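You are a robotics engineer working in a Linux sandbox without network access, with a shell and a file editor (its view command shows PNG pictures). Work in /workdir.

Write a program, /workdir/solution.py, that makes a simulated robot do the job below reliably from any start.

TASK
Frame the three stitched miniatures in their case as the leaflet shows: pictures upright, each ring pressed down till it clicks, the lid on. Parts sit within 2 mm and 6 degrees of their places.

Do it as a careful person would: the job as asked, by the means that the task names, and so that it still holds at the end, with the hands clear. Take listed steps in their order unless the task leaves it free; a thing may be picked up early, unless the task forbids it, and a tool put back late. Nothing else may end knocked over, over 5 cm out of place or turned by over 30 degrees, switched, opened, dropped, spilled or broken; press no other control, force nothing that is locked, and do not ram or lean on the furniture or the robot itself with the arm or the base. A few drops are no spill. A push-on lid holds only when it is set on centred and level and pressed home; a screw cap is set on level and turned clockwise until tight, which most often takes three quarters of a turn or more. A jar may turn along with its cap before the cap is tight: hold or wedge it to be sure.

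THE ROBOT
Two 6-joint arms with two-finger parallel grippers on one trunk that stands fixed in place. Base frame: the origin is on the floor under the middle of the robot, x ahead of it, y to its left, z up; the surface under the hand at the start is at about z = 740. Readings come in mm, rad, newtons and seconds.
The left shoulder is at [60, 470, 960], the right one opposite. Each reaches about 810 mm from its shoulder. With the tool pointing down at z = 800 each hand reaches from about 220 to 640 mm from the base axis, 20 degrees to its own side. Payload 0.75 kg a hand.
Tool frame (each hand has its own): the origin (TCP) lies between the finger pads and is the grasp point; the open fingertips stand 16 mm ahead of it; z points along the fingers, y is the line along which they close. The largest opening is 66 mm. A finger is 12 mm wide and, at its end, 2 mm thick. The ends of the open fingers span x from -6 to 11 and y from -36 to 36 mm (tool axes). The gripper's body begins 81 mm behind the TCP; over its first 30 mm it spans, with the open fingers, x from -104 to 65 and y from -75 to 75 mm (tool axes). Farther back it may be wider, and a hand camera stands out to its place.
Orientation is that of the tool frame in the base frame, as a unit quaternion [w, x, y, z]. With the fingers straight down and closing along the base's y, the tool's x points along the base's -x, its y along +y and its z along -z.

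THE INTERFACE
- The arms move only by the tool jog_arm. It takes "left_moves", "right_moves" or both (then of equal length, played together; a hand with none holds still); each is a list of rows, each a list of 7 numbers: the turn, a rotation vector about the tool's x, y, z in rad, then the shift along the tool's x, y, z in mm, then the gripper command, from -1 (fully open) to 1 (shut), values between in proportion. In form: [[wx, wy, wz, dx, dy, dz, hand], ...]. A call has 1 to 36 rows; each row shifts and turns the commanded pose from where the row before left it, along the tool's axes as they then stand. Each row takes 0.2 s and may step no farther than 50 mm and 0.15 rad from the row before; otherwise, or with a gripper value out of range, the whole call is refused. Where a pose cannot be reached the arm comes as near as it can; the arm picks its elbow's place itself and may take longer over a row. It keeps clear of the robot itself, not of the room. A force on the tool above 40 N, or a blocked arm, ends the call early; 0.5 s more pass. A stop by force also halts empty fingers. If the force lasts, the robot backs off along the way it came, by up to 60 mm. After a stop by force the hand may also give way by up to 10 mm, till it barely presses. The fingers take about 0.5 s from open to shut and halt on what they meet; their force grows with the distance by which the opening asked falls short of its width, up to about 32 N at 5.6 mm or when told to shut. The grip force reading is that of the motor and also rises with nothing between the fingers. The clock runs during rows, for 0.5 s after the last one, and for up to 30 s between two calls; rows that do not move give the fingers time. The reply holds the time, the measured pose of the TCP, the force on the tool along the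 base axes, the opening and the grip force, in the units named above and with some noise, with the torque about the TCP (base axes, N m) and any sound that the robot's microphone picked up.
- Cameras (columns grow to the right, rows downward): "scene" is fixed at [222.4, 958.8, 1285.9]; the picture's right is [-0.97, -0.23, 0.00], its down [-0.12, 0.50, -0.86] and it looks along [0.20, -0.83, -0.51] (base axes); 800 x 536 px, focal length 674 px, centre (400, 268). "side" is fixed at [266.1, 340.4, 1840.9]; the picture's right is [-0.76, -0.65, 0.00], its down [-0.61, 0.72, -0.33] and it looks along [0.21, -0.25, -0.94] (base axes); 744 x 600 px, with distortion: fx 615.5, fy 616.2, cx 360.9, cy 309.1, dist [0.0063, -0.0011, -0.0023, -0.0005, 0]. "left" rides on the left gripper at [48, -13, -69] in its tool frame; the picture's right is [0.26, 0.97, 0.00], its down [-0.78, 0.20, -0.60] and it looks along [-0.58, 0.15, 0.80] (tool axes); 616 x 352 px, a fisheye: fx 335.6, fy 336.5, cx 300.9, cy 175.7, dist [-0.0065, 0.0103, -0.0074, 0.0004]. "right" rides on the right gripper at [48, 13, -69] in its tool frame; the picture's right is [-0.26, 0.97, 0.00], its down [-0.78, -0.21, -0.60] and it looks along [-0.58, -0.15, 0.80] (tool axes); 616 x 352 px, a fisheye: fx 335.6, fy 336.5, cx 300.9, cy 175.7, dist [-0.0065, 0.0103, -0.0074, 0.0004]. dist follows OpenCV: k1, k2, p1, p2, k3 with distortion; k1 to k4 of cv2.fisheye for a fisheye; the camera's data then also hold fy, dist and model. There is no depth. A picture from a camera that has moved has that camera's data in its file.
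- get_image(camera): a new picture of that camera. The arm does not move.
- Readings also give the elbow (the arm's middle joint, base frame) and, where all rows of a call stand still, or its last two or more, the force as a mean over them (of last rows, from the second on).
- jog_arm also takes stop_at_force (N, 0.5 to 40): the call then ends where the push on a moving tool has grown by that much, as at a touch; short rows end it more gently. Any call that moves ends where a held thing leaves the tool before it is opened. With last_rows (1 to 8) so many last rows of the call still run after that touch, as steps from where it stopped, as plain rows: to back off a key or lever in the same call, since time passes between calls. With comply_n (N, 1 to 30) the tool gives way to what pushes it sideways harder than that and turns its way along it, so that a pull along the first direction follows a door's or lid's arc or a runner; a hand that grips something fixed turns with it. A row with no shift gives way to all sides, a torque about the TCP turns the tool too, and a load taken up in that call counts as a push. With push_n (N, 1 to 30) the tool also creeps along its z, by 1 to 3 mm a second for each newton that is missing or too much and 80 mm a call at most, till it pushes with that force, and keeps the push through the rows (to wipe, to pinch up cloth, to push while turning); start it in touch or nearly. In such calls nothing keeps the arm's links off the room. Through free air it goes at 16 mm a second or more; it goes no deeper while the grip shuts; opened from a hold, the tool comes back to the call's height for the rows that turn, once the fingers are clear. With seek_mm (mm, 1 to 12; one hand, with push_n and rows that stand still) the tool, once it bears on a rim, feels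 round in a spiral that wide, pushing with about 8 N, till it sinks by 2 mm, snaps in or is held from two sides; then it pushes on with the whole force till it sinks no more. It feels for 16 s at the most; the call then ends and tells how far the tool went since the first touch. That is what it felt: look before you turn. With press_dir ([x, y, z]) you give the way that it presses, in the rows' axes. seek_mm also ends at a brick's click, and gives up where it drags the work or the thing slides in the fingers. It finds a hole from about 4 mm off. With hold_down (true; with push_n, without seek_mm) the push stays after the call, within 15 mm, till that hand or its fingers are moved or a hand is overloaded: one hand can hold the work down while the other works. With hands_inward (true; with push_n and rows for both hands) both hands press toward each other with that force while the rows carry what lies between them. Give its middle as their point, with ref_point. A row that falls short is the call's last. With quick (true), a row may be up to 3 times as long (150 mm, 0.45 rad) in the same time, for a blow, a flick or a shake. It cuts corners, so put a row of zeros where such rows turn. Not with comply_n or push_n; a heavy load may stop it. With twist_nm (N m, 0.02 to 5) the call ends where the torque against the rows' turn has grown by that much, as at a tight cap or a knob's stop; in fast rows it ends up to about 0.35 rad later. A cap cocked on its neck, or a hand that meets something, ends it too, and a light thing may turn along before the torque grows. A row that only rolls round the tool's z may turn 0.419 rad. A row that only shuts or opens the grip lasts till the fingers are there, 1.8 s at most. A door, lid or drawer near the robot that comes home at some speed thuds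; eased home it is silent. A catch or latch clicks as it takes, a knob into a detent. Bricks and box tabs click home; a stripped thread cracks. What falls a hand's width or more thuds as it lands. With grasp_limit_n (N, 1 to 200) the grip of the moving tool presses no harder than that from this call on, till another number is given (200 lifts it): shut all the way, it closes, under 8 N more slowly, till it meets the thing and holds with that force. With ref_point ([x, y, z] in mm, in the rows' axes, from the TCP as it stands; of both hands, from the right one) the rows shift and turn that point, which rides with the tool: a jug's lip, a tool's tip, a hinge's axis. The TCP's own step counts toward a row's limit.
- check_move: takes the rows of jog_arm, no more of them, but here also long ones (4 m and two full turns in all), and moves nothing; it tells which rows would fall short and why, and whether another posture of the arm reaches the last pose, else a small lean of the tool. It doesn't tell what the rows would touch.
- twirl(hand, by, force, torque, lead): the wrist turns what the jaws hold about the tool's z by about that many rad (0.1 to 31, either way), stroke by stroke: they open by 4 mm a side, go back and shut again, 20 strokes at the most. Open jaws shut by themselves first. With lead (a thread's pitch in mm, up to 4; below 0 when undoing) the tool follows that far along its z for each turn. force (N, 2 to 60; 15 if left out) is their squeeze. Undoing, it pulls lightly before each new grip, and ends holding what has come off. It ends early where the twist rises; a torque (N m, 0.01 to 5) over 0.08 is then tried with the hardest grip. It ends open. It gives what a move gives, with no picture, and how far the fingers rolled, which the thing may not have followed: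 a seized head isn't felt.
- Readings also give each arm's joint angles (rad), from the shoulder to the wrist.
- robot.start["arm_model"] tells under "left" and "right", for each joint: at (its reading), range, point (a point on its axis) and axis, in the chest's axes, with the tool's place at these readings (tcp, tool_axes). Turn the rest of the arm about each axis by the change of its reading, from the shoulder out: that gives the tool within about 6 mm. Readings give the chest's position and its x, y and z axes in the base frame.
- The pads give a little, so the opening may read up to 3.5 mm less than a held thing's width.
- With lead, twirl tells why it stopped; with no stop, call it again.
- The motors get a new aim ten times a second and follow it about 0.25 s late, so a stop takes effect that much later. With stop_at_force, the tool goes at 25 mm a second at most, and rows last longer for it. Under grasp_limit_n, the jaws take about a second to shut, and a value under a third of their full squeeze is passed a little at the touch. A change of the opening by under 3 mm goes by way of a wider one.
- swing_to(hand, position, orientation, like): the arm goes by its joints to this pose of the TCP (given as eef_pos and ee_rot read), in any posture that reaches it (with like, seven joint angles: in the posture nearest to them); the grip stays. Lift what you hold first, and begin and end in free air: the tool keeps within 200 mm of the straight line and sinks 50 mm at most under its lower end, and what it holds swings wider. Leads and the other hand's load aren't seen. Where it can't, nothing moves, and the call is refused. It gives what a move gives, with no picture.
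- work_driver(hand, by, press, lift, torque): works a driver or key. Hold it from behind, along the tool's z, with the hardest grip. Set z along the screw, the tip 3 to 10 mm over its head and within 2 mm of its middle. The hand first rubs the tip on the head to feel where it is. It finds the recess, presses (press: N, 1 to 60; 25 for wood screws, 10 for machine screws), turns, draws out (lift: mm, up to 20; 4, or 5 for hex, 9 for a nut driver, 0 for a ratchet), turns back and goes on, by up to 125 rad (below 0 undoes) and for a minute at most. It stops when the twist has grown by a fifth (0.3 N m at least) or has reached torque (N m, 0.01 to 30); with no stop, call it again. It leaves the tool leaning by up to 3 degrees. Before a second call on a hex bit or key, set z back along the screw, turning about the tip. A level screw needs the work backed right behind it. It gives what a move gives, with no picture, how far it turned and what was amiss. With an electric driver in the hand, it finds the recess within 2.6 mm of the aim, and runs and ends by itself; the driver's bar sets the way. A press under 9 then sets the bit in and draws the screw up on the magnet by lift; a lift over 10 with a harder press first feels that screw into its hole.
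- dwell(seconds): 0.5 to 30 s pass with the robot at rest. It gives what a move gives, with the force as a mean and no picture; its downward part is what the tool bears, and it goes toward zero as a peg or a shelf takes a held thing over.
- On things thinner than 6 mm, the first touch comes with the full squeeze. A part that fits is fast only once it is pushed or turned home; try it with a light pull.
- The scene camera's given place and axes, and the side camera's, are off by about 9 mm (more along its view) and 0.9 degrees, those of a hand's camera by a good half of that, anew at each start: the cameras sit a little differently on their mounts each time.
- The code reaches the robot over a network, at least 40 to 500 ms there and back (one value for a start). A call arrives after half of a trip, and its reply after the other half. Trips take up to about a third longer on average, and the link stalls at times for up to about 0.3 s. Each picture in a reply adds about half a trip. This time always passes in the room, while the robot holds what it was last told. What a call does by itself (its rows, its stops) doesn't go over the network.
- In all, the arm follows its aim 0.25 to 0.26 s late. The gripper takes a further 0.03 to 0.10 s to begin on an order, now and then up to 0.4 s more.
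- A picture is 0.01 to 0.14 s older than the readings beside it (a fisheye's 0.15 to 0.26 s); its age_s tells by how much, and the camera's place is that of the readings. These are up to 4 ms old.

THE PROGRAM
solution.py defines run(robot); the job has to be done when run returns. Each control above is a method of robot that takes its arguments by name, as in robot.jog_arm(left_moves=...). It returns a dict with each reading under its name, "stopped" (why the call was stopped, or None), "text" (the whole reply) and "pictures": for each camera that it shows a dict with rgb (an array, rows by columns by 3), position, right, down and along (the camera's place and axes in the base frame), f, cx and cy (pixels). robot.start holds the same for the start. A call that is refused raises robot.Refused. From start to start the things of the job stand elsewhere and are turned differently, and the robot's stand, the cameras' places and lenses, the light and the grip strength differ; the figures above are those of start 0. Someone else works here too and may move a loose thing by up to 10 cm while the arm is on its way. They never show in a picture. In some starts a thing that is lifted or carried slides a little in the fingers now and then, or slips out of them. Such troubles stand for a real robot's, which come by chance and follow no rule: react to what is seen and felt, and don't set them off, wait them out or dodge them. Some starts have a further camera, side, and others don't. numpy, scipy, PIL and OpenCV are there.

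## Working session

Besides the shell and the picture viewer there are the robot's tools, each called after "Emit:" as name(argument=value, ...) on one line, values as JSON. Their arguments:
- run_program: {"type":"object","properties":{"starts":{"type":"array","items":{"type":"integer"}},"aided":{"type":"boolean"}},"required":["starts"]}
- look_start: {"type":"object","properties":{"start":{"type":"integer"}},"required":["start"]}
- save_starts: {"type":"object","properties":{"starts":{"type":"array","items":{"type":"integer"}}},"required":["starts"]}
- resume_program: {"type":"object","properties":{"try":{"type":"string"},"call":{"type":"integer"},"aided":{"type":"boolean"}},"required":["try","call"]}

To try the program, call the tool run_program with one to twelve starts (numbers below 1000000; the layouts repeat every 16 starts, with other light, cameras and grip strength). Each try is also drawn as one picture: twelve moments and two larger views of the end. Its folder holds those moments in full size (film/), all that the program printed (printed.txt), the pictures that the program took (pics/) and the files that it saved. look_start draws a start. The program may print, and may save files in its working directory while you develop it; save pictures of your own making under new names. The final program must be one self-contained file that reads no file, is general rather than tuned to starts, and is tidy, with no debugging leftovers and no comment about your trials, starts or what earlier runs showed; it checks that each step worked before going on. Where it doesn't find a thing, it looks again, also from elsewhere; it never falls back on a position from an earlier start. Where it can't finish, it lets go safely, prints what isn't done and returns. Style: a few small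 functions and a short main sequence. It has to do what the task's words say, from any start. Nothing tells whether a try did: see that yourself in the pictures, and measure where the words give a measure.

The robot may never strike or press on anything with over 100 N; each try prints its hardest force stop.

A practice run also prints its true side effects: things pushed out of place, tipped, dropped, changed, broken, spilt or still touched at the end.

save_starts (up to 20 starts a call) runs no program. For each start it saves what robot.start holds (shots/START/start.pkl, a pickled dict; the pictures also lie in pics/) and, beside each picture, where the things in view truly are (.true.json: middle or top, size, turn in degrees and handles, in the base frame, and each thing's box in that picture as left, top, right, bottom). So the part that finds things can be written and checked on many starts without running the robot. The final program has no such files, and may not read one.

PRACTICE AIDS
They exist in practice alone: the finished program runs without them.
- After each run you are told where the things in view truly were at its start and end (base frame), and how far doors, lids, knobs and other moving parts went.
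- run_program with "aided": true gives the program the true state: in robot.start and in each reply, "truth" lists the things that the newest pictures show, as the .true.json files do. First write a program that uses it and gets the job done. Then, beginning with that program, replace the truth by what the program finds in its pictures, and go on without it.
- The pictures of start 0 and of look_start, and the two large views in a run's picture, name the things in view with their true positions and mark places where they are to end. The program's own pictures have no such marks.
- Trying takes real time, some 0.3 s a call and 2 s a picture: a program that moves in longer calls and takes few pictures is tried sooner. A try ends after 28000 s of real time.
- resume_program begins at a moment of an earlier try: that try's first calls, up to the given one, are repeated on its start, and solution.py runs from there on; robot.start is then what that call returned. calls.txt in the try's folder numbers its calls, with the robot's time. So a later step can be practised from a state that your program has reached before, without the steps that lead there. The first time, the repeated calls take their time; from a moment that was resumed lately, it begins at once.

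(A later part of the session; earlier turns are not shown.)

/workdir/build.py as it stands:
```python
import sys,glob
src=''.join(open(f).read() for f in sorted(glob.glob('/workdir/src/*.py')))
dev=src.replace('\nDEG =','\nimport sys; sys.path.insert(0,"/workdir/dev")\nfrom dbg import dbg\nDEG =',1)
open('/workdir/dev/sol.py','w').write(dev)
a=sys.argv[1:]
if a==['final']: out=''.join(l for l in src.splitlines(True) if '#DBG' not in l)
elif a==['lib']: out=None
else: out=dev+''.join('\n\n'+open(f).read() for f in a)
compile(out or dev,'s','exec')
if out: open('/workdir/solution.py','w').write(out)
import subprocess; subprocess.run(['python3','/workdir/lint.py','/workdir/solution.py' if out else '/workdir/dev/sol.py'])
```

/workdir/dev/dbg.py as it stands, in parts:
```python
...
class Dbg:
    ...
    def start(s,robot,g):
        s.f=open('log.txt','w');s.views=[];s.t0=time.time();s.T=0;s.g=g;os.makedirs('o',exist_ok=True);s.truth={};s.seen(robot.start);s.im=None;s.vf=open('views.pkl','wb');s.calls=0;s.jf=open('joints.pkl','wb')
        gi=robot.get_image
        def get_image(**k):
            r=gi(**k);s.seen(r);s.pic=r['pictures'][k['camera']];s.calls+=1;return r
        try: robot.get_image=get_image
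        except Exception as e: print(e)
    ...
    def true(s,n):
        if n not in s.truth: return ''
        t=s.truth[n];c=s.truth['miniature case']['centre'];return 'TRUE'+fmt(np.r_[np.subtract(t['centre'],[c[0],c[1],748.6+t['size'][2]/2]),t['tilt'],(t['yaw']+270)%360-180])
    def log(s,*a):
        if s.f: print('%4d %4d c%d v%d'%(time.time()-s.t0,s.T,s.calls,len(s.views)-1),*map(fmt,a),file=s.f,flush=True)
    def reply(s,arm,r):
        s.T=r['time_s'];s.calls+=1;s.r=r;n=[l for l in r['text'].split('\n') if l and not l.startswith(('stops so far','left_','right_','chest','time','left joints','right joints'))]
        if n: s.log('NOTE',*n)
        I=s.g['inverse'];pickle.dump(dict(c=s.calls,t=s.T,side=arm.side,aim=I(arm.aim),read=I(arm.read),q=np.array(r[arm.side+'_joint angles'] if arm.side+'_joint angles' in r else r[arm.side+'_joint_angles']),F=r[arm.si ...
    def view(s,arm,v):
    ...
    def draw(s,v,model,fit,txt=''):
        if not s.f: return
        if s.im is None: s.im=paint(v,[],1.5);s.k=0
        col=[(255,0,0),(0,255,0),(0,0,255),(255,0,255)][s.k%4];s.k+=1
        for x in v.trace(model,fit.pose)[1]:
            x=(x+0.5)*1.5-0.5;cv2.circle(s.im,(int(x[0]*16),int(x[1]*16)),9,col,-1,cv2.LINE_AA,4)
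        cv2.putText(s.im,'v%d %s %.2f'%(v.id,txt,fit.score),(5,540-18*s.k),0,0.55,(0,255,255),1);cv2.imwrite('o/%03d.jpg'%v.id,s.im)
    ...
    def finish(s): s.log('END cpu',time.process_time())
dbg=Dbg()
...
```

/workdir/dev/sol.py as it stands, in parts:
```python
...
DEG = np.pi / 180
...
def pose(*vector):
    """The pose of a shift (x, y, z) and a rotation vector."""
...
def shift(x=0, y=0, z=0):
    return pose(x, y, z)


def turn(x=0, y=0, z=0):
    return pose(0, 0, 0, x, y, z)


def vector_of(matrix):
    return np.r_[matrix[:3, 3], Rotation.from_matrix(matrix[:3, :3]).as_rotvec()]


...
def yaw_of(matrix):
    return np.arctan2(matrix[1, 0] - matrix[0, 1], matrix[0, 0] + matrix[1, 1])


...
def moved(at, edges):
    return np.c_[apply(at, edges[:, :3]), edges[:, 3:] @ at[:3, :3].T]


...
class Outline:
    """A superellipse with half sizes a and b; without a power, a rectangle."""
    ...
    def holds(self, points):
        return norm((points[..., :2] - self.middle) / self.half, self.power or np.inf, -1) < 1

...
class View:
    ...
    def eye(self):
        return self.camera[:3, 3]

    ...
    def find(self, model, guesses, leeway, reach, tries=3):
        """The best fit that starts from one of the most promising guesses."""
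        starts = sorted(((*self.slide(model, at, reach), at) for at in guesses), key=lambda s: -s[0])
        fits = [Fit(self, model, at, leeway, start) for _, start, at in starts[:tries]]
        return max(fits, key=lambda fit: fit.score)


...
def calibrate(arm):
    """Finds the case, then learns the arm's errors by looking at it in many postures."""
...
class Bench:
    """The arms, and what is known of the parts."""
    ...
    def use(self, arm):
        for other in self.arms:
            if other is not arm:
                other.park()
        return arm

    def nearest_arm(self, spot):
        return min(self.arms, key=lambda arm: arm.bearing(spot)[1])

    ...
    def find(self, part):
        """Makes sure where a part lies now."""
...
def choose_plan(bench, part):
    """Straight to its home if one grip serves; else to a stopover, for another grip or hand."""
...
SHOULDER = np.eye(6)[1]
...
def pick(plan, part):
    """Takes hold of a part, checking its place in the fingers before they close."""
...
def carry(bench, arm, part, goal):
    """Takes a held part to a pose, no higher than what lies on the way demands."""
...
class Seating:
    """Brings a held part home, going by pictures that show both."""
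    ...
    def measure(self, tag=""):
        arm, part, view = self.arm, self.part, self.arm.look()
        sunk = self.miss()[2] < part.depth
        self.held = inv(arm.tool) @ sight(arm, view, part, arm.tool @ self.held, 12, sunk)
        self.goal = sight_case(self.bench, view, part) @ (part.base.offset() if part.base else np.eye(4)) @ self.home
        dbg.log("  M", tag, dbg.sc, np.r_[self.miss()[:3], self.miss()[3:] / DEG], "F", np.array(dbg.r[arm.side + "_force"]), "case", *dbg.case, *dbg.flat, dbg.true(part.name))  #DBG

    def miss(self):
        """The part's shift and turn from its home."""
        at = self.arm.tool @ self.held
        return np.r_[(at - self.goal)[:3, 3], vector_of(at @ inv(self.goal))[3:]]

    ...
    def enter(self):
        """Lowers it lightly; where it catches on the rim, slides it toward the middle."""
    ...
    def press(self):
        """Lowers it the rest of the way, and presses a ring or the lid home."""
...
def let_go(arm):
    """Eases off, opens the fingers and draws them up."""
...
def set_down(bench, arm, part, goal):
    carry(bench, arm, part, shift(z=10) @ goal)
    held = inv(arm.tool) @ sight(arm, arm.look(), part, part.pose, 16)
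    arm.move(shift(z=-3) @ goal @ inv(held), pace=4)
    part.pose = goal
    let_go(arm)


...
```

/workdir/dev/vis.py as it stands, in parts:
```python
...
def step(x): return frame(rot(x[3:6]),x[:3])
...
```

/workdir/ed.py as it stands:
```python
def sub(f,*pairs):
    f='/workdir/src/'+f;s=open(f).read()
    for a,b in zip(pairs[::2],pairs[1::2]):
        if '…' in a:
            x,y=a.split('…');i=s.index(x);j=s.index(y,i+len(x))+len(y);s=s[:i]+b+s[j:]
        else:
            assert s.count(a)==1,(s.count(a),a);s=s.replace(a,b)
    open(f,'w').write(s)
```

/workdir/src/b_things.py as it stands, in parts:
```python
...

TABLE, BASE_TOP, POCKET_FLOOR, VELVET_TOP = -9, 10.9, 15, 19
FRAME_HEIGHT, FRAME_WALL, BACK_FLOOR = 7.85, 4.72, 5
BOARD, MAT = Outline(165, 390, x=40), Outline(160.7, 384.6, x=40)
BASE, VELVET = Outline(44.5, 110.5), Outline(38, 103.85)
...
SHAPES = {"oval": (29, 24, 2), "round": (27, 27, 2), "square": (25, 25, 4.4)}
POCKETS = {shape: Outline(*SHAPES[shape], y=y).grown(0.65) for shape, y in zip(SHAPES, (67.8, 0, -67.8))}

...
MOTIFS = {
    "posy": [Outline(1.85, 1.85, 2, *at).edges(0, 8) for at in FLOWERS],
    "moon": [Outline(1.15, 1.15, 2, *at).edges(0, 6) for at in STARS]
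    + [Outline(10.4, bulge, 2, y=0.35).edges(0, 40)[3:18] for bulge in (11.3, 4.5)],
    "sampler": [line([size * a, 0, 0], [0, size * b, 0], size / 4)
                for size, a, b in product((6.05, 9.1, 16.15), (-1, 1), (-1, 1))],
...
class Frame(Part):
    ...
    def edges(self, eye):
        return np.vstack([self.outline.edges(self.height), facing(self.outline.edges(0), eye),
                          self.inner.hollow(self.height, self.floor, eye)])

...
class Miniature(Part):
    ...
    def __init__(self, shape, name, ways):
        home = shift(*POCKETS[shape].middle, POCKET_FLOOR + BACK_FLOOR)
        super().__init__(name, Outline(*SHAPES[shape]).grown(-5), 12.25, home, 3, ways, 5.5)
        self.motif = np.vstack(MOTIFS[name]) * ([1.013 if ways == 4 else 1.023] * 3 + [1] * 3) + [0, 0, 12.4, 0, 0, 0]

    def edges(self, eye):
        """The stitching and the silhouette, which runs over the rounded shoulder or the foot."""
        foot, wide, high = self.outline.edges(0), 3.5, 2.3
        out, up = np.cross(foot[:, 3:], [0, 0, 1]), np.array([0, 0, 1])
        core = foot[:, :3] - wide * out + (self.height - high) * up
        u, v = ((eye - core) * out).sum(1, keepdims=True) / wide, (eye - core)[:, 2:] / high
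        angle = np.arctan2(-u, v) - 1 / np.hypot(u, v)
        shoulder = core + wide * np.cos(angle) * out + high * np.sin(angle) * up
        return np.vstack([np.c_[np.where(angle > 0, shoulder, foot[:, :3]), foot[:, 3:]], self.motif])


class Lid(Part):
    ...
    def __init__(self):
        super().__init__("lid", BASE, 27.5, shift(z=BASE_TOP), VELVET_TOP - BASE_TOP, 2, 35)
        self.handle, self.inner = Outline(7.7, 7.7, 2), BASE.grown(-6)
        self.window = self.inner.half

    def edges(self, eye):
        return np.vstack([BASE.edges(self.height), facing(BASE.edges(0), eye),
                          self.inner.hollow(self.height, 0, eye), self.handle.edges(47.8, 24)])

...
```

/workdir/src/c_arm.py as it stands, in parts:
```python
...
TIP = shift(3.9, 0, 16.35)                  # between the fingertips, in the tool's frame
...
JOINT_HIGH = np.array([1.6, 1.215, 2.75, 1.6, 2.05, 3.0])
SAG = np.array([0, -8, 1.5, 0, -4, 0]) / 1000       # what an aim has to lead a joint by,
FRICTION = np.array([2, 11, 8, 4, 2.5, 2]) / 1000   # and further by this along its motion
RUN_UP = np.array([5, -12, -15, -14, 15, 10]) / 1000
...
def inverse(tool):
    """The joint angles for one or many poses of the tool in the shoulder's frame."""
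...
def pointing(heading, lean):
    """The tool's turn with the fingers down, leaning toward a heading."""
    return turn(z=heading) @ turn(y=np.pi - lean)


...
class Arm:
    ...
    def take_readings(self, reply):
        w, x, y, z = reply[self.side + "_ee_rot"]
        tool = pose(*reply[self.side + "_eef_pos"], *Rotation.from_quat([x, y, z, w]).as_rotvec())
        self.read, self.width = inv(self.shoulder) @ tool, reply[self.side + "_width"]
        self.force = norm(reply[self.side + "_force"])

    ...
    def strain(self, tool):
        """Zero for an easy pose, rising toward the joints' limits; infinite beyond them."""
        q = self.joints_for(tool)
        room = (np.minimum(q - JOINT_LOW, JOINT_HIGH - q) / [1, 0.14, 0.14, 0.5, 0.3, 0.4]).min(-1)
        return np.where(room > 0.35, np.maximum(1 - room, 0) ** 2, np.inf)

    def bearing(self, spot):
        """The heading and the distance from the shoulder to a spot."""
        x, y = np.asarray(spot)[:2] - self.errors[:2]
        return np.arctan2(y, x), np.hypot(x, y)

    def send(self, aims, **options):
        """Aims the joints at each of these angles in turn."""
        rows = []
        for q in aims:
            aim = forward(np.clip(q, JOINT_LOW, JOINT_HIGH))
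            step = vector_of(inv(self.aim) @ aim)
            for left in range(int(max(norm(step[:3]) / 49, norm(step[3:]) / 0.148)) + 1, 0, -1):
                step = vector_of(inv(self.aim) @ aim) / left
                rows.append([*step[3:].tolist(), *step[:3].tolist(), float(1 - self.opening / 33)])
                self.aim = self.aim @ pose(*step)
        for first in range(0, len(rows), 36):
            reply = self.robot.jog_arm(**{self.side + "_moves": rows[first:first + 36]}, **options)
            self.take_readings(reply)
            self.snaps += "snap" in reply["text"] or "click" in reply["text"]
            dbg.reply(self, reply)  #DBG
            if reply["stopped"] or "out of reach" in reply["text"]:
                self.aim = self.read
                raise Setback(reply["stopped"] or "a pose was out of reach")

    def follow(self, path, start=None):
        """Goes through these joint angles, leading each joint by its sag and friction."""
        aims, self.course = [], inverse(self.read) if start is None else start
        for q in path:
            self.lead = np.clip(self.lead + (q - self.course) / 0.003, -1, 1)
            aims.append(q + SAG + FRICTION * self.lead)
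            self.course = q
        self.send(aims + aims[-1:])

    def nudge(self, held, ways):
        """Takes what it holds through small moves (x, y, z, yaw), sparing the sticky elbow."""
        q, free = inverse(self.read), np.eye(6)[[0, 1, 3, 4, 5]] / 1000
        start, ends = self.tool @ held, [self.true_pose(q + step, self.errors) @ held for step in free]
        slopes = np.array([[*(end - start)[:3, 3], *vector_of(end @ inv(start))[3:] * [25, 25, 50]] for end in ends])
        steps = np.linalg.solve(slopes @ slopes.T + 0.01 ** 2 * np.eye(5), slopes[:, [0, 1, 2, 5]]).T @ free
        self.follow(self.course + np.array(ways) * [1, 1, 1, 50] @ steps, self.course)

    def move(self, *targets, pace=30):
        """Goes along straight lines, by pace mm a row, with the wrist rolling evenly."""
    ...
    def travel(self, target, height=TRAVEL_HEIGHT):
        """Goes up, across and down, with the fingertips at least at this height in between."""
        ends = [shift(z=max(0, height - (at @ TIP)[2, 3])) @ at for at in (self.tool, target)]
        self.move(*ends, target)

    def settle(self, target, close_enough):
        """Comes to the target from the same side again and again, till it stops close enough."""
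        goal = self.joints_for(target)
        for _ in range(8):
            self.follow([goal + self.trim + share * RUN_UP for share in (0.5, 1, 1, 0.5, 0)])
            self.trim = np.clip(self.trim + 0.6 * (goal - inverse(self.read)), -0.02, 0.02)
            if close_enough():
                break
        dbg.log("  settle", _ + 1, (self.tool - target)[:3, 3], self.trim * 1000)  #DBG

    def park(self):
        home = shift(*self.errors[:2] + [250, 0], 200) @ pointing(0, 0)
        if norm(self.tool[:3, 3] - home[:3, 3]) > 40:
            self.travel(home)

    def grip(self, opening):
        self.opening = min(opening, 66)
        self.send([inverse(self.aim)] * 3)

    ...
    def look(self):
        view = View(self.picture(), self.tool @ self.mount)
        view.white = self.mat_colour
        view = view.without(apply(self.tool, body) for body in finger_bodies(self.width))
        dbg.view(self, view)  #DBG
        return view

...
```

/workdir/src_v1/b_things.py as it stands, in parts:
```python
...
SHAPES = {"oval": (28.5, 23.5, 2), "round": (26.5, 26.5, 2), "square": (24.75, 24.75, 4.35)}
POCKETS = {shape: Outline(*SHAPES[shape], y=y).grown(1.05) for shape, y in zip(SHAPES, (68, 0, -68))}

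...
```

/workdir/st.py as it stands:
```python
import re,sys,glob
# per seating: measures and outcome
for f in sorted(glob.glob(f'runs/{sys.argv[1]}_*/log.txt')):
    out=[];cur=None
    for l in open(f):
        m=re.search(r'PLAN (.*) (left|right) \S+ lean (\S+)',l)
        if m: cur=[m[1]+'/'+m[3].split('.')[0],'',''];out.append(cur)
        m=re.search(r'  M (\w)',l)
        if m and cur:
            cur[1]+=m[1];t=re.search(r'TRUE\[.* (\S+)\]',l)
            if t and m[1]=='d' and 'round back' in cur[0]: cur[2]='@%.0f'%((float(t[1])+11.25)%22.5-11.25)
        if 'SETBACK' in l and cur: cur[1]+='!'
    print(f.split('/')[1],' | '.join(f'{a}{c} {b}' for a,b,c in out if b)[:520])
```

View /workdir/v/a.jpg

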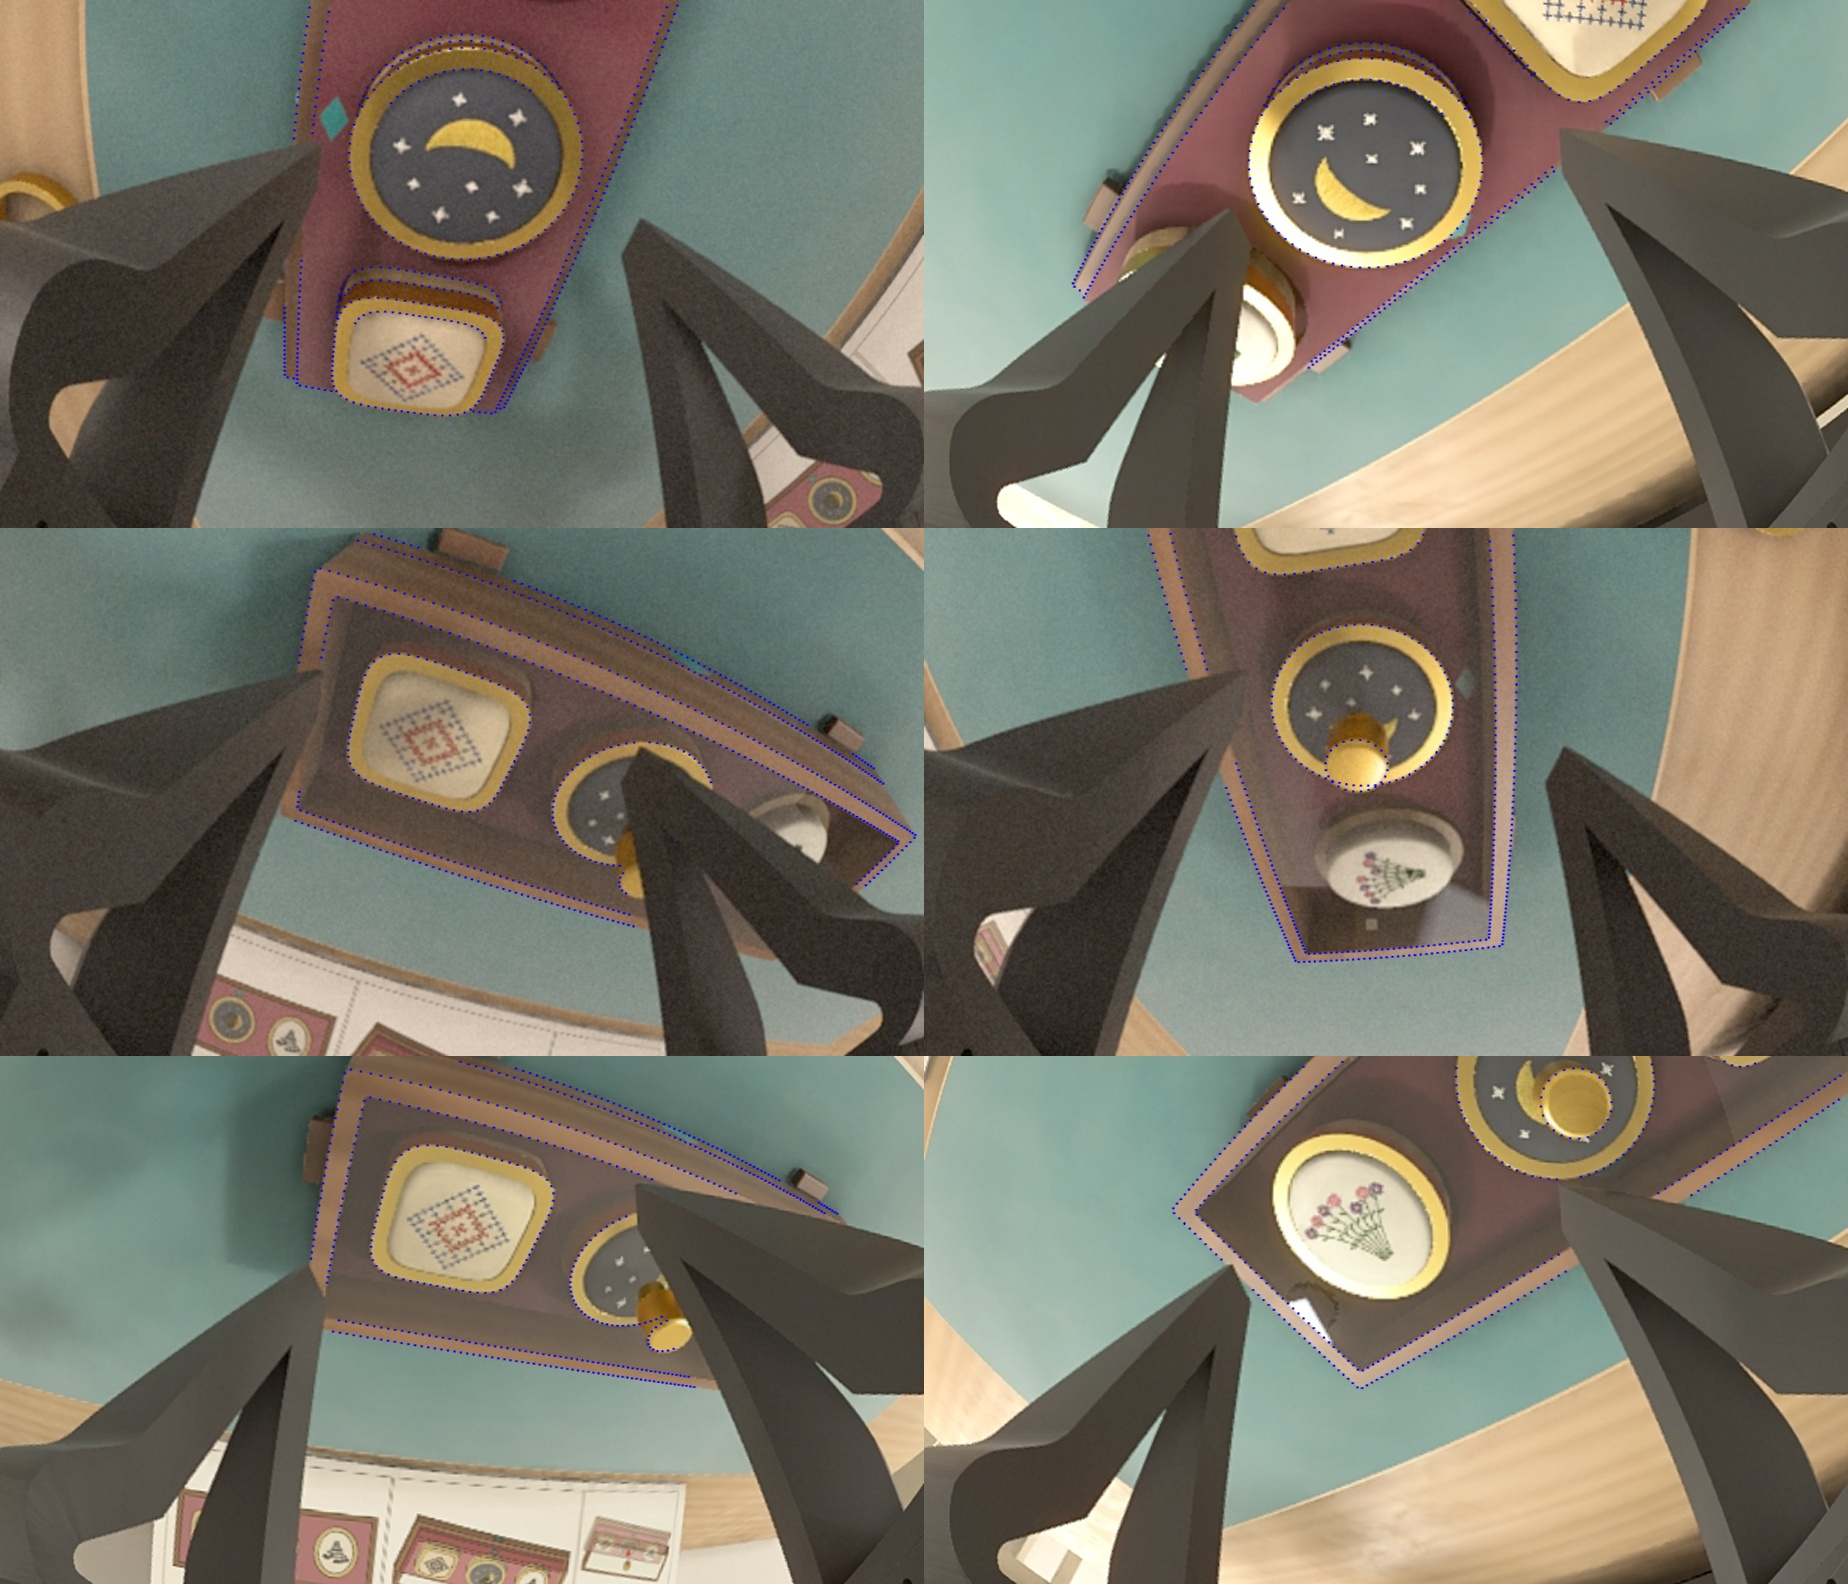

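```bash
cd /workdir; cat > t.py <<'E'
from ed import sub
sub('b_things.py','-9, 10.9, 15, 19','-9, 11, 15, 19','7.85, 4.72, 5','7.95, 4.75, 5','(67.8, 0, -67.8)','(68, 0, -68)',
'FLOWERS = …]\nSTARS = …]\n','''FLOWERS = [(7.4, 12.7), (9, 8.7), (10.15, 4.3), (10.5, -0.3), (4.5, -3.7), (6.7, -8.3), (5.25, -12)]
STARS = [(13.5, -2.1), (8.65, -10.9), (2.2, -4.3), (-3.4, -13), (-11.1, -6.4), (-15.3, 2.4),
         (7.7, 14.3), (-5.4, 15.4)]
''','Outline(1.85, 1.85,','Outline(1.9, 1.9,','Outline(10.4, bulge, 2, y=0.35)','Outline(10.5, bulge, 2, y=0.5)','(11.3, 4.5)','(11.4, 4.55)',
'12.25, home','13, home','np.vstack(MOTIFS[name]) * …0, 0, 0]','moved(shift(z=13.2), np.vstack(MOTIFS[name]))','3.5, 2.3','2.3, 2.7',
'BASE, 27.5,','BASE, 28.8,','edges(47.8, 24)','edges(48.75, 24)')
E
python3 t.py; python3 build.py lib; python3 st.py 014; for s in 0 2 4 5 7 9; do tail -1 runs/014_start$s/log.txt | cut -c1-100; done; cat exp/sys.py; grep -n "seek" -r runs/*/calls.txt | head -3
```

```text
undefined set() unused {'tilt_of'}
014_start0 oval back/0 ohhhhdsp | round back/15@-6 ohhhhdsssshhhdsssshhhhdsssshhhhdssp! | round back/0@-8 ohdsp! | round back/0@8 ohdsssshdsp | square back/20 ohdp | posy/0 ohdp | moon/10 ohdp | sampler/20 ohhhhdsp | oval ring/0 ! | oval ring/0 ! | oval ring/0 ! | round ring/10 ohhhhdsp | square ring/20 ohdp | lid/0 ohdsp!!!
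014_start2 oval back/10 ohhdssp | round back/0@-8 ohhdp | square back/0 ohhhdp | posy/10 ! | posy/10 ohhdp! | posy/10 ohhdp! | moon/0 ohhhdp | sampler/0 ohdp | oval ring/10 ohhhhdsp! | oval ring/10 ! | oval ring/10 ! | oval ring/15 ohhhdp! | round ring/0 ohdp | square ring/5 ohdp | lid/0 ohdsp!!!!
014_start4 oval back/0 ohhhhdp | round back/15@-8 ohhdsp | square back/10 ohdsp | posy/0 ! | posy/0 ohhhhdp! | posy/0 ohhhdsp! | posy/0 ohhhhdp | moon/10 ohhhdsp | sampler/10 ohhhhdsp | oval ring/0 ohdp | round ring/20 ohdp | square ring/10 ohhhhdp! | square ring/10 oh! | square ring/10 ohhhhdp! | square ring/10 oh! | lid/20 ohhhhdsssshhh!!!!
014_start5 oval back/10 ohhhhdsp | round back/10@7 ohhhhdsssshdsssshdsssshhhhdssss! | round back/10@-7 ohdsssshhhhdssssh! | round back/10 ! | round back/10 ! | square back/0 ! | square back/0 ! | square back/-5 !!
014_start7 oval back/10 ohhhhdsssshhhhdsssshdssssh! | oval back/10 ! | oval back/10 ! | oval back/10 ! | round back/20 ! | round back/10 ! | round back/10 ! | round back/10 ! | square back/0 ! | square back/0 ! | square back/0 ! | posy/-5 !!!! | moon/20 ! | moon/10 ! | moon/10 ! | moon/10 ! | sampler/0 !! | sampler/0 ! | oval ring/10 ! | oval ring/10 ! | oval ring/10 !!
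014_start9 oval back/0 ohhhdp | round back/10@-11 ohhhhdsssshhdsssshhhhdssss! | round back/10@-8 ohhhhdssp! | round back/10@-8 ohhhdsssshhhhdsssshhhhdsssshhhhdssss! | round back/10@4 ohhhhdsssshdsssshhhhdsssshhhhd! | square back/15 ! | square back/15 !!
2642 2296 c1186 v345 END cpu 174.47
2404 2080 c1025 v340 END cpu 198.50
3057 2505 c1364 v381 END cpu 215.90
1735 1425 c701 v190 SETBACK it is not to be seen
1954 1558 c830 v241 SETBACK it is not to be seen
2122 1634 c841 v226 SETBACK it is not to be seen
def run(robot):
    dbg.start(robot, globals())
    bench = Bench(robot)
    for arm in bench.arms: arm.park()
    arm = bench.arms[0]; send = arm.send
    for lean, n, opt in ((10, 6, {}), (30, 3, {}), (30, 18, {}), (30, 6, dict(comply_n=30))):
        h = -45 * DEG
        T = shift(*arm.errors[:2] + 622 * np.array([np.cos(h), np.sin(h)]), 75) @ pointing(h, lean * DEG) @ inv(TIP)
        arm.travel(T); q = arm.joints_for(T)
        arm.follow([q + share * RUN_UP for share in (0.5, 1, 1, 0.5, 0)]); last = 0
        for s in [*np.linspace(0, 1, 26)[1:], *np.linspace(1, 0, 26)[1:]]:
            dbg.label = (f'L{lean} n{n} {len(opt)}', q)
            arm.send([q + SAG + FRICTION * arm.lead + u * np.array([15, -60, -40, -25, 20, 20]) / 1000 for u in np.linspace(last, s, n + 1)[1:]], **opt); last = s
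        dbg.label = None
    dbg.finish()Traceback (most recent call last):
  File "/workdir/t.py", line 2, in <module>
    sub('b_things.py','-9, 10.9, 15, 19','-9, 11, 15, 19','7.85, 4.72, 5','7.95, 4.75, 5','(67.8, 0, -67.8)','(68, 0, -68)',
    ~~~^^^^^^^^^^^^^^^^^^^^^^^^^^^^^^^^^^^^^^^^^^^^^^^^^^^^^^^^^^^^^^^^^^^^^^^^^^^^^^^^^^^^^^^^^^^^^^^^^^^^^^^^^^^^^^^^^^^^^
    'FLOWERS = …]\nSTARS = …]\n','''FLOWERS = [(7.4, 12.7), (9, 8.7), (10.15, 4.3), (10.5, -0.3), (4.5, -3.7), (6.7, -8.3), (5.25, -12)]
    ^^^^^^^^^^^^^^^^^^^^^^^^^^^^^^^^^^^^^^^^^^^^^^^^^^^^^^^^^^^^^^^^^^^^^^^^^^^^^^^^^^^^^^^^^^^^^^^^^^^^^^^^^^^^^^^^^^^^^^^^^^^^^^^^^^^^
    ...<3 lines>...
    '12.25, home','13, home','np.vstack(MOTIFS[name]) * …0, 0, 0]','moved(shift(z=13.2), np.vstack(MOTIFS[name]))','3.5, 2.3','2.3, 2.7',
    ^^^^^^^^^^^^^^^^^^^^^^^^^^^^^^^^^^^^^^^^^^^^^^^^^^^^^^^^^^^^^^^^^^^^^^^^^^^^^^^^^^^^^^^^^^^^^^^^^^^^^^^^^^^^^^^^^^^^^^^^^^^^^^^^^^^^^
    'BASE, 27.5,','BASE, 28.8,','edges(47.8, 24)','edges(48.75, 24)')
    ^^^^^^^^^^^^^^^^^^^^^^^^^^^^^^^^^^^^^^^^^^^^^^^^^^^^^^^^^^^^^^^^^
  File "/workdir/ed.py", line 5, in sub
    x,y=a.split('…');i=s.index(x);j=s.index(y,i+len(x))+len(y);s=s[:i]+b+s[j:]
    ^^^
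ValueError: too many values to unpack (expected 2)
```

```bash
cd /workdir; cp -r src src_v2; cat > t.py <<'E'
from ed import sub
sub('b_things.py','-9, 10.9, 15, 19','-9, 11, 15, 19','7.85, 4.72, 5','7.95, 4.75, 5','(67.8, 0, -67.8)','(68, 0, -68)',
'FLOWERS = …15.1)]\n','''FLOWERS = [(7.4, 12.7), (9, 8.7), (10.15, 4.3), (10.5, -0.3), (4.5, -3.7), (6.7, -8.3), (5.25, -12)]
STARS = [(13.5, -2.1), (8.65, -10.9), (2.2, -4.3), (-3.4, -13), (-11.1, -6.4), (-15.3, 2.4),
         (7.7, 14.3), (-5.4, 15.4)]
''','Outline(1.85, 1.85,','Outline(1.9, 1.9,','Outline(10.4, bulge, 2, y=0.35)','Outline(10.5, bulge, 2, y=0.5)','(11.3, 4.5)','(11.4, 4.55)',
'12.25, home','13, home','np.vstack(MOTIFS[name]) * …0, 0, 0]','moved(shift(z=13.2), np.vstack(MOTIFS[name]))','3.5, 2.3','2.3, 2.7',
'BASE, 27.5,','BASE, 28.8,','edges(47.8, 24)','edges(48.75, 24)')
sub('c_arm.py','[0, -8, 1.5, 0, -4, 0]','[0, -10, 0, 0, -4, 0]','[2, 11, 8, 4, 2.5, 2]','[2.5, 14, 3, 3, 1.5, 3]',
'''                step = vector_of(inv(self.aim) @ aim) / left
                rows.append([*step[3:].tolist(), *step[:3].tolist(), float(1 - self.opening / 33)])
                self.aim = self.aim @ pose(*step)
''','''                step = vector_of(inv(self.aim) @ aim) / left
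                way, swing = step[:3].round(1).tolist(), step[3:].round(4).tolist()
                rows.append([*swing, *way, float(1 - self.opening / 33)])
                self.aim = self.aim @ pose(*way, *swing)
''','q + SAG + FRICTION * self.lead','q + SAG + self.trim + FRICTION * self.lead',
'''        for _ in range(8):
            self.follow([goal + self.trim + share…0.02, 0.02)
''','''        for count in range(8):
            self.follow([goal + share * RUN_UP for share in (0.5, 1, 1, 0.5, 0)])
            self.trim = np.clip(self.trim + (goal - inverse(self.read)) / (count + 1.5), -0.02, 0.02)
''','"  settle", _ + 1','"  settle", count + 1')
s=open('dev/dbg.py').read().replace("w=arm.width,tag=","w=arm.width,lead=arm.lead,trim=arm.trim,course=arm.course,fn=sys._getframe(3).f_code.co_name,tag=");open('dev/dbg.py','w').write(s)
E
python3 t.py; cat > exp/play.py <<'E'
def run(robot):
    dbg.start(robot, globals())
    bench = Bench(robot)
    for arm in bench.arms:
        print(arm.side, robot.start[arm.side + "_eef_pos"], robot.check_move(**{arm.side + "_moves": [[0, 0, 0, 0, 0, 0, -1]]})["text"][:500])
    print(robot.check_move(left_moves=[[0, 0, 0, -1000, 0, 0, -1]])["text"][:600])
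    for arm in bench.arms: arm.park()
    for arm in bench.arms: calibrate(arm)
    arm = bench.nearest_arm(np.zeros(3))
    T = shift(0, 60 * arm.sign, 90) @ pointing(arm.bearing([0, 0])[0], 25 * DEG)
    arm.travel(T); arm.settle(T, lambda: False); arm.settle(T, lambda: False)
    for k in range(2):
        arm.move(shift(z=30) @ T)
        P = arm.shoulder @ arm.read; x, y, z, w = Rotation.from_matrix(P[:3, :3]).as_quat(); arm.aim = arm.read
        r = robot.swing_to(hand=arm.side, position=P[:3, 3].tolist(), orientation=[w, x, y, z]); arm.take_readings(r); dbg.log("swing", (inverse(arm.read) - inverse(arm.aim)) * 1000)
        arm.settle(T, lambda: False); arm.settle(T, lambda: False)
    for lean in (-15, -8, 0, 8, 16, 24, 32, 45):
        h = arm.bearing([0, 68 * arm.sign])[0]
        Ts = [shift(-27, 34 * arm.sign, 19) @ pointing(a, lean * DEG) @ inv(TIP) for a in (h, h + np.pi - .3, h - np.pi + .3)]
        T = min(Ts, key=arm.strain)
        if arm.strain(T) > 2: continue
        arm.opening = 3
        arm.travel(shift(z=10) @ T); arm.settle(shift(z=8) @ T, lambda: True)
        for k in range(5):
            arm.follow(arm.course + np.outer([.3, .6, 1], (0.005 if k else 0.008) * SHOULDER), arm.course)
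            v = arm.look(); f = v.find(case_edges, [np.eye(4)], (2, 2, 1.5, 0.5, 0.5, 0.7), 16); dbg.draw(v, case_edges, f)
            dbg.log("TOUCH", lean, f.score, (inv(f.pose) @ arm.tool @ TIP)[2, 3] - 19, (arm.tool @ TIP)[2, 3] - 19, np.array(dbg.r[arm.side + "_force"]))
        arm.move(shift(z=20) @ arm.tool)
    arm.grip(66)
    part = bench.parts[1]; c = dbg.truth['miniature case']['centre']
    part.pose = shift(*np.subtract(dbg.truth[part.name]['centre'], [c[0], c[1], 753])); part.pinch = 3.8
    for _ in range(4):
      try:
        bench.find(part)
        part.pose = part.pose @ turn(z=(dbg.truth[part.name]['yaw'] + 90) * DEG - yaw_of(part.pose)); part.ways = 4
        plan = choose_plan(bench, part); arm = bench.use(plan.arm); pick(plan, part)
        if BASE.holds(plan.goal[:3, 3]): break
        set_down(bench, plan.arm, part, plan.goal)
      except Setback as why:
        dbg.log("SETBACK", why); let_go(arm)
    carry(bench, arm, part, shift(z=part.depth + 12) @ plan.goal)
    s = Seating(bench, plan, part); s.measure("over")
    if any(s.enter() for _ in range(4)):
        s.press()
        for yaw in (0, 5, 11, 15, 22.5, 30):
            m = s.miss(); arm.nudge(s.held, np.outer(np.linspace(0, 1, 7)[1:], [-m[0], -m[1], 0, yaw * DEG - m[5]]))
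            for w in ((3, 0), (-6, 0), (3, 3), (0, -6)):
                arm.nudge(s.held, np.outer(np.linspace(0, 1, 5)[1:], [*w, 0, 0])); s.measure(f"play{yaw}")
            arm.nudge(s.held, [[0, 3, 0, 0]])
    let_go(arm)
    dbg.finish()
E
python3 build.py exp/play.py
```

```text
undefined set() unused {'tilt_of', '_'}
```

Emit:
run_program(starts=[0,5,9], aided=true)

```text
start 0: the program ran to its end; ended at 430 s after 285 calls; force stops 0; side effects: none; picture: runs/019_start0/film.png
truly, at the start (base frame, mm): oval frame back middle [384.0, 430.0, 753.0], turned -49.0 degrees; posy miniature middle [518.0, 520.0, 746.0], turned -6.0 degrees; square frame back middle [586.0, 344.0, 753.0], turned 0.0 degrees; sampler miniature middle [465.0, 406.0, 755.0], turned 14.0 degrees; round frame back middle [640.0, 207.0, 753.0], turned 107.0 degrees; moon miniature middle [665.0, 320.0, 755.0], turned -108.0 degrees; case lid middle [574.0, -290.0, 773.0], turned -174.0 degrees; oval frame ring middle [391.0, -325.0, 750.0], turned 30.0 degrees; square frame ring middle [392.0, 59.0, 753.0], turned 15.0 degrees; round frame ring middle [666.0, -182.0, 753.0], turned -4.0 degrees; miniature case middle [500.0, 80.0, 758.0], turned -90.0 degrees; teal project board middle [540.0, 80.0, 747.0], turned -90.0 degrees
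truly, at the end (base frame, mm): oval frame back middle [384.0, 430.0, 753.0], turned -49.0 degrees; posy miniature middle [518.0, 520.0, 746.0], turned -6.0 degrees; square frame back middle [586.0, 344.0, 753.0], turned 0.0 degrees; sampler miniature middle [465.0, 406.0, 755.0], turned 14.0 degrees; round frame back middle [501.0, 78.0, 771.0], turned 121.0 degrees; moon miniature middle [665.0, 320.0, 755.0], turned -108.0 degrees; case lid middle [574.0, -290.0, 773.0], turned -174.0 degrees; oval frame ring middle [391.0, -325.0, 750.0], turned 30.0 degrees; square frame ring middle [392.0, 59.0, 753.0], turned 15.0 degrees; round frame ring middle [666.0, -182.0, 753.0], turned -4.0 degrees; miniature case middle [501.0, 79.0, 758.0], turned -90.0 degrees; teal project board middle [540.0, 80.0, 747.0], turned -90.0 degrees; miniature set leaflet middle [827.0, 69.0, 873.0], turned -91.0 degrees
left [394.5, 294.8, 1011.4] every row is in reach
right [344.8, -74.5, 1030.6] every row is in reach
left hand would fall short: row 1 (row 1: the arm is stretched; short by 816.0 mm and 0.0 rad; no clear posture reaches the last pose from here)

start 5: the program ran to its end; ended at 496 s after 320 calls; force stops 0; side effects: none; picture: runs/019_start5/film.png
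truly, at the start (base frame, mm): oval frame back middle [373.0, 312.0, 752.0], turned 174.0 degrees; posy miniature middle [591.0, 10.0, 755.0], turned -144.0 degrees; square frame back middle [631.0, 354.0, 753.0], turned -14.0 degrees; sampler miniature middle [649.0, 280.0, 755.0], turned -104.0 degrees; round frame back middle [473.0, 299.0, 753.0], turned 143.0 degrees; moon miniature middle [538.0, 429.0, 753.0], turned 116.0 degrees; case lid middle [570.0, -225.0, 773.0], turned -90.0 degrees; oval frame ring middle [666.0, -126.0, 753.0], turned -105.0 degrees; square frame ring middle [371.0, -50.0, 752.0], turned 149.0 degrees; round frame ring middle [464.0, -379.0, 749.0], turned 30.0 degrees; miniature case middle [500.0, 30.0, 758.0], turned -90.0 degrees; teal project board middle [540.0, 30.0, 747.0], turned -90.0 degrees
truly, at the end (base frame, mm): oval frame back middle [372.0, 312.0, 752.0], turned 174.0 degrees; posy miniature middle [591.0, 10.0, 755.0], turned -144.0 degrees; square frame back middle [631.0, 354.0, 753.0], turned -14.0 degrees; sampler miniature middle [649.0, 280.0, 755.0], turned -104.0 degrees; round frame back middle [499.0, 30.0, 768.0], turned 28.0 degrees; moon miniature middle [538.0, 429.0, 753.0], turned 116.0 degrees; case lid middle [570.0, -225.0, 773.0], turned -90.0 degrees; oval frame ring middle [666.0, -126.0, 753.0], turned -105.0 degrees; square frame ring middle [371.0, -50.0, 752.0], turned 149.0 degrees; round frame ring middle [464.0, -379.0, 749.0], turned 30.0 degrees; miniature case middle [499.0, 30.0, 758.0], turned -90.0 degrees; teal project board middle [540.0, 30.0, 747.0], turned -90.0 degrees; miniature set leaflet middle [829.0, 22.0, 873.0], turned -90.0 degrees
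left [454.6, 366.0, 995.7] every row is in reach
right [284.1, -49.4, 1051.2] every row is in reach
left hand would fall short: row 1 (row 1: the arm is stretched; short by 849.0 mm and 0.0 rad; no clear posture reaches the last pose from here)

start 9: the program crashed; ended at 543 s after 326 calls; force stops 0; side effects: mn case is still touched; mn back round is still touched; picture: runs/019_start9/film.png
truly, at the start (base frame, mm): oval frame back middle [590.0, 342.0, 753.0], turned 101.0 degrees; posy miniature middle [398.0, 197.0, 755.0], turned -116.0 degrees; square frame back middle [361.0, 366.0, 750.0], turned 170.0 degrees; sampler miniature middle [586.0, -32.0, 755.0], turned 142.0 degrees; round frame back middle [400.0, 22.0, 753.0], turned -102.0 degrees; moon miniature middle [568.0, 474.0, 746.0], turned 126.0 degrees; case lid middle [596.0, -308.0, 773.0], turned 89.0 degrees; oval frame ring middle [389.0, -56.0, 753.0], turned 7.0 degrees; square frame ring middle [597.0, 78.0, 753.0], turned 173.0 degrees; round frame ring middle [465.0, -325.0, 753.0], turned 117.0 degrees; miniature case middle [500.0, 30.0, 758.0], turned -90.0 degrees; teal project board middle [540.0, 30.0, 747.0], turned -90.0 degrees
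truly, at the end (base frame, mm): oval frame back middle [583.0, 349.0, 753.0], turned 101.0 degrees; posy miniature middle [390.0, 205.0, 755.0], turned -116.0 degrees; square frame back middle [353.0, 372.0, 750.0], turned 176.0 degrees; sampler miniature middle [578.0, -24.0, 755.0], turned 142.0 degrees; round frame back middle [491.0, 39.0, 770.0], turned 2.0 degrees; moon miniature middle [568.0, 474.0, 746.0], turned 126.0 degrees; case lid middle [588.0, -300.0, 773.0], turned 89.0 degrees; oval frame ring middle [381.0, -49.0, 753.0], turned 7.0 degrees; square frame ring middle [589.0, 86.0, 753.0], turned 173.0 degrees; round frame ring middle [458.0, -318.0, 753.0], turned 118.0 degrees; miniature case middle [491.0, 38.0, 758.0], turned -90.0 degrees; teal project board middle [532.0, 38.0, 747.0], turned -90.0 degrees; miniature set leaflet middle [827.0, -15.0, 873.0], turned -91.0 degrees
left [347.1, 231.2, 1024.8] every row is in reach
right [281.0, -64.7, 1041.2] every row is in reach
left hand would fall short: row 1 (row 1: the arm is stretched; short by 802.0 mm and 0.0 rad; no clear posture reaches the last pose from here)
Traceback (most recent call last):
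  File "solution.py", line 1199, in run
    if any(s.enter() for _ in range(4)):
       ~~~^^^^^^^^^^^^^^^^^^^^^^^^^^^^^
  File "solution.py", line 1199, in <genexpr>
    if any(s.enter() for _ in range(4)):
           ~~~~~~~^^
  File "solution.py", line 1058, in enter
    arm, down = self.arm, self.line_up()
                          ~~~~~~~~~~~~^^
  File "solution.py", line 1051, in line_up
    self.measure("hover")
    ~~~~~~~~~~~~^^^^^^^^^
  File "solution.py", line 1027, in measure
    self.goal = sight_case(self.bench, view, part) @ (part.base.offset() if part.base else np.eye(4)) @ self.home
                ~~~~~~~~~~^^^^^^^^^^^^^^^^^^^^^^^^
  File "solution.py", line 1010, in sight_case
    raise Setback("the case is not where it was")
<run_path>.Setback: the case is not where it was
```

```bash
cd /workdir; for s in 0 5 9; do grep -E "swing|settle" runs/019_start$s/log.txt | head -8 | cut -c20-; grep TOUCH runs/019_start$s/log.txt | awk '{a[$6]=a[$6] sprintf("  %5.1f(%.1f,F%d)",$8,$9,$12)} END{for(k in a) print k, a[k]}' | sort -n; done
```

```text
 settle 8 [0.4 0.1 0.3] [-0.7 1.2 5.4 -3.0 -0.5 1.4]
 settle 8 [0.2 0.4 0.2] [-1.8 1.0 5.4 -0.7 -0.2 -2.1]
wing [0.4 5.4 -2.4 -0.2 3.4 2.4]
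 settle 8 [0.0 -0.8 -0.3] [-0.8 -9.2 -2.6 0.0 0.6 -1.7]
 settle 8 [0.2 -0.1 -0.5] [-0.2 -9.0 -5.2 -1.8 2.9 -0.8]
wing [-0.6 6.7 0.6 3.2 1.6 -3.2]
 settle 8 [-0.5 -0.8 -0.3] [-1.3 -9.3 -4.4 0.0 1.1 -1.6]
  settle 8 [0.3 -0.1 -0.1] [-0.5 -8.9 -5.7 -0.3 2.7 -1.5]
-15     3.4(3.5,F2)    1.2(1.3,F4)    1.2(1.2,F5)    1.2(1.1,F11)    1.1(1.1,F13)
-8     0.7(0.7,F2)    0.7(0.5,F8)    0.7(0.6,F8)    0.7(0.5,F11)    0.6(0.3,F12)
0     1.7(1.4,F1)    0.9(0.4,F2)    0.1(-0.4,F5)    0.0(-0.5,F9)    0.0(-0.5,F11)
8     3.4(2.8,F1)    0.9(0.4,F5)    0.9(0.3,F5)    0.9(0.3,F9)    0.9(0.1,F12)
16     3.0(2.5,F2)    1.9(1.5,F4)    1.8(1.5,F6)    1.8(1.1,F10)    1.7(1.0,F12)
24     4.2(3.6,F2)    2.7(1.9,F4)    2.8(1.9,F7)    2.6(2.0,F9)    2.6(2.0,F12)
 settle 8 [0.5 -0.2 -0.9] [-0.6 0.7 2.9 -8.9 2.6 4.6]
 settle 8 [0.5 -0.3 0.3] [-1.4 1.3 1.9 -9.2 3.7 2.8]
wing [0.7 5.4 2.9 -6.2 -2.8 4.0]
 settle 8 [0.4 0.5 0.7] [-1.3 -10.0 -2.9 0.4 1.0 -1.8]
 settle 8 [-1.4 -0.5 -0.4] [-0.1 -9.4 -6.4 -1.1 2.3 2.3]
wing [0.6 7.1 -0.9 -4.6 2.0 4.6]
 settle 8 [0.2 0.3 -0.2] [-1.2 -10.1 -4.6 1.3 1.2 -2.2]
  settle 8 [-0.4 0.4 0.1] [-0.2 -10.3 -4.6 -1.1 0.5 1.5]
-15     1.0(1.0,F4)    1.0(0.9,F6)    1.0(0.7,F7)    1.0(0.6,F9)    0.9(0.7,F12)
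-8     3.2(2.2,F2)    0.4(0.2,F2)    0.3(-0.0,F6)    0.3(-0.1,F8)    0.2(-0.2,F13)
0     0.0(-0.5,F4)    0.0(-0.5,F3)   -0.0(-0.5,F5)    0.0(-0.5,F6)    0.0(-0.5,F9)
8     2.8(1.9,F2)    0.8(0.4,F3)    1.0(0.3,F4)    0.9(0.2,F8)    0.9(0.2,F9)
16     2.0(1.2,F3)    1.9(1.1,F3)    1.9(1.0,F7)    1.8(0.9,F9)    1.8(0.9,F11)
24     4.3(3.5,F2)    3.0(2.2,F6)    2.9(2.2,F8)    2.9(1.8,F11)    2.8(1.7,F14)
 settle 8 [1.8 0.2 0.0] [-1.3 1.9 5.3 1.0 -6.2 -1.2]
 settle 8 [1.7 -0.4 0.4] [-2.0 -2.6 8.5 0.7 -4.7 -1.4]
wing [0.3 5.1 2.8 0.6 3.0 -0.8]
 settle 8 [-0.7 -0.3 -1.2] [-0.5 -12.6 -1.6 -0.1 1.5 0.7]
 settle 8 [1.7 -1.6 0.1] [-0.4 -13.6 -1.2 2.2 -0.6 -0.2]
wing [-0.3 6.4 1.4 1.7 0.9 -1.2]
 settle 8 [-1.2 -0.7 0.2] [-1.7 -12.9 -2.8 1.0 1.0 -1.3]
  settle 8 [0.7 0.4 1.3] [-1.1 -11.7 -4.0 2.2 0.6 -1.6]
-15     2.8(3.0,F2)    1.6(1.6,F7)    1.7(1.8,F9)    1.7(1.7,F11)    1.6(1.8,F11)
-8     0.8(0.8,F1)    0.7(1.0,F5)    0.7(1.0,F7)    0.7(0.8,F10)    0.6(0.6,F14)
0     3.0(2.4,F1)    0.8(0.3,F3)    0.8(0.3,F9)    0.8(0.3,F11)    0.8(0.2,F13)
8     3.4(2.9,F2)    1.5(0.8,F4)    1.4(0.8,F6)    1.4(0.8,F8)    1.4(0.7,F11)
16     2.4(1.6,F2)    2.4(1.5,F6)    2.3(1.6,F7)    2.3(1.6,F9)    2.3(1.4,F12)
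24     3.2(2.3,F2)    3.2(2.5,F6)    3.1(2.5,F8)    3.1(2.4,F11)    3.1(2.3,F14)
32     3.8(3.2,F5)    3.8(3.5,F7)    3.7(3.2,F8)    3.7(3.1,F11)    3.6(3.0,F12)
```

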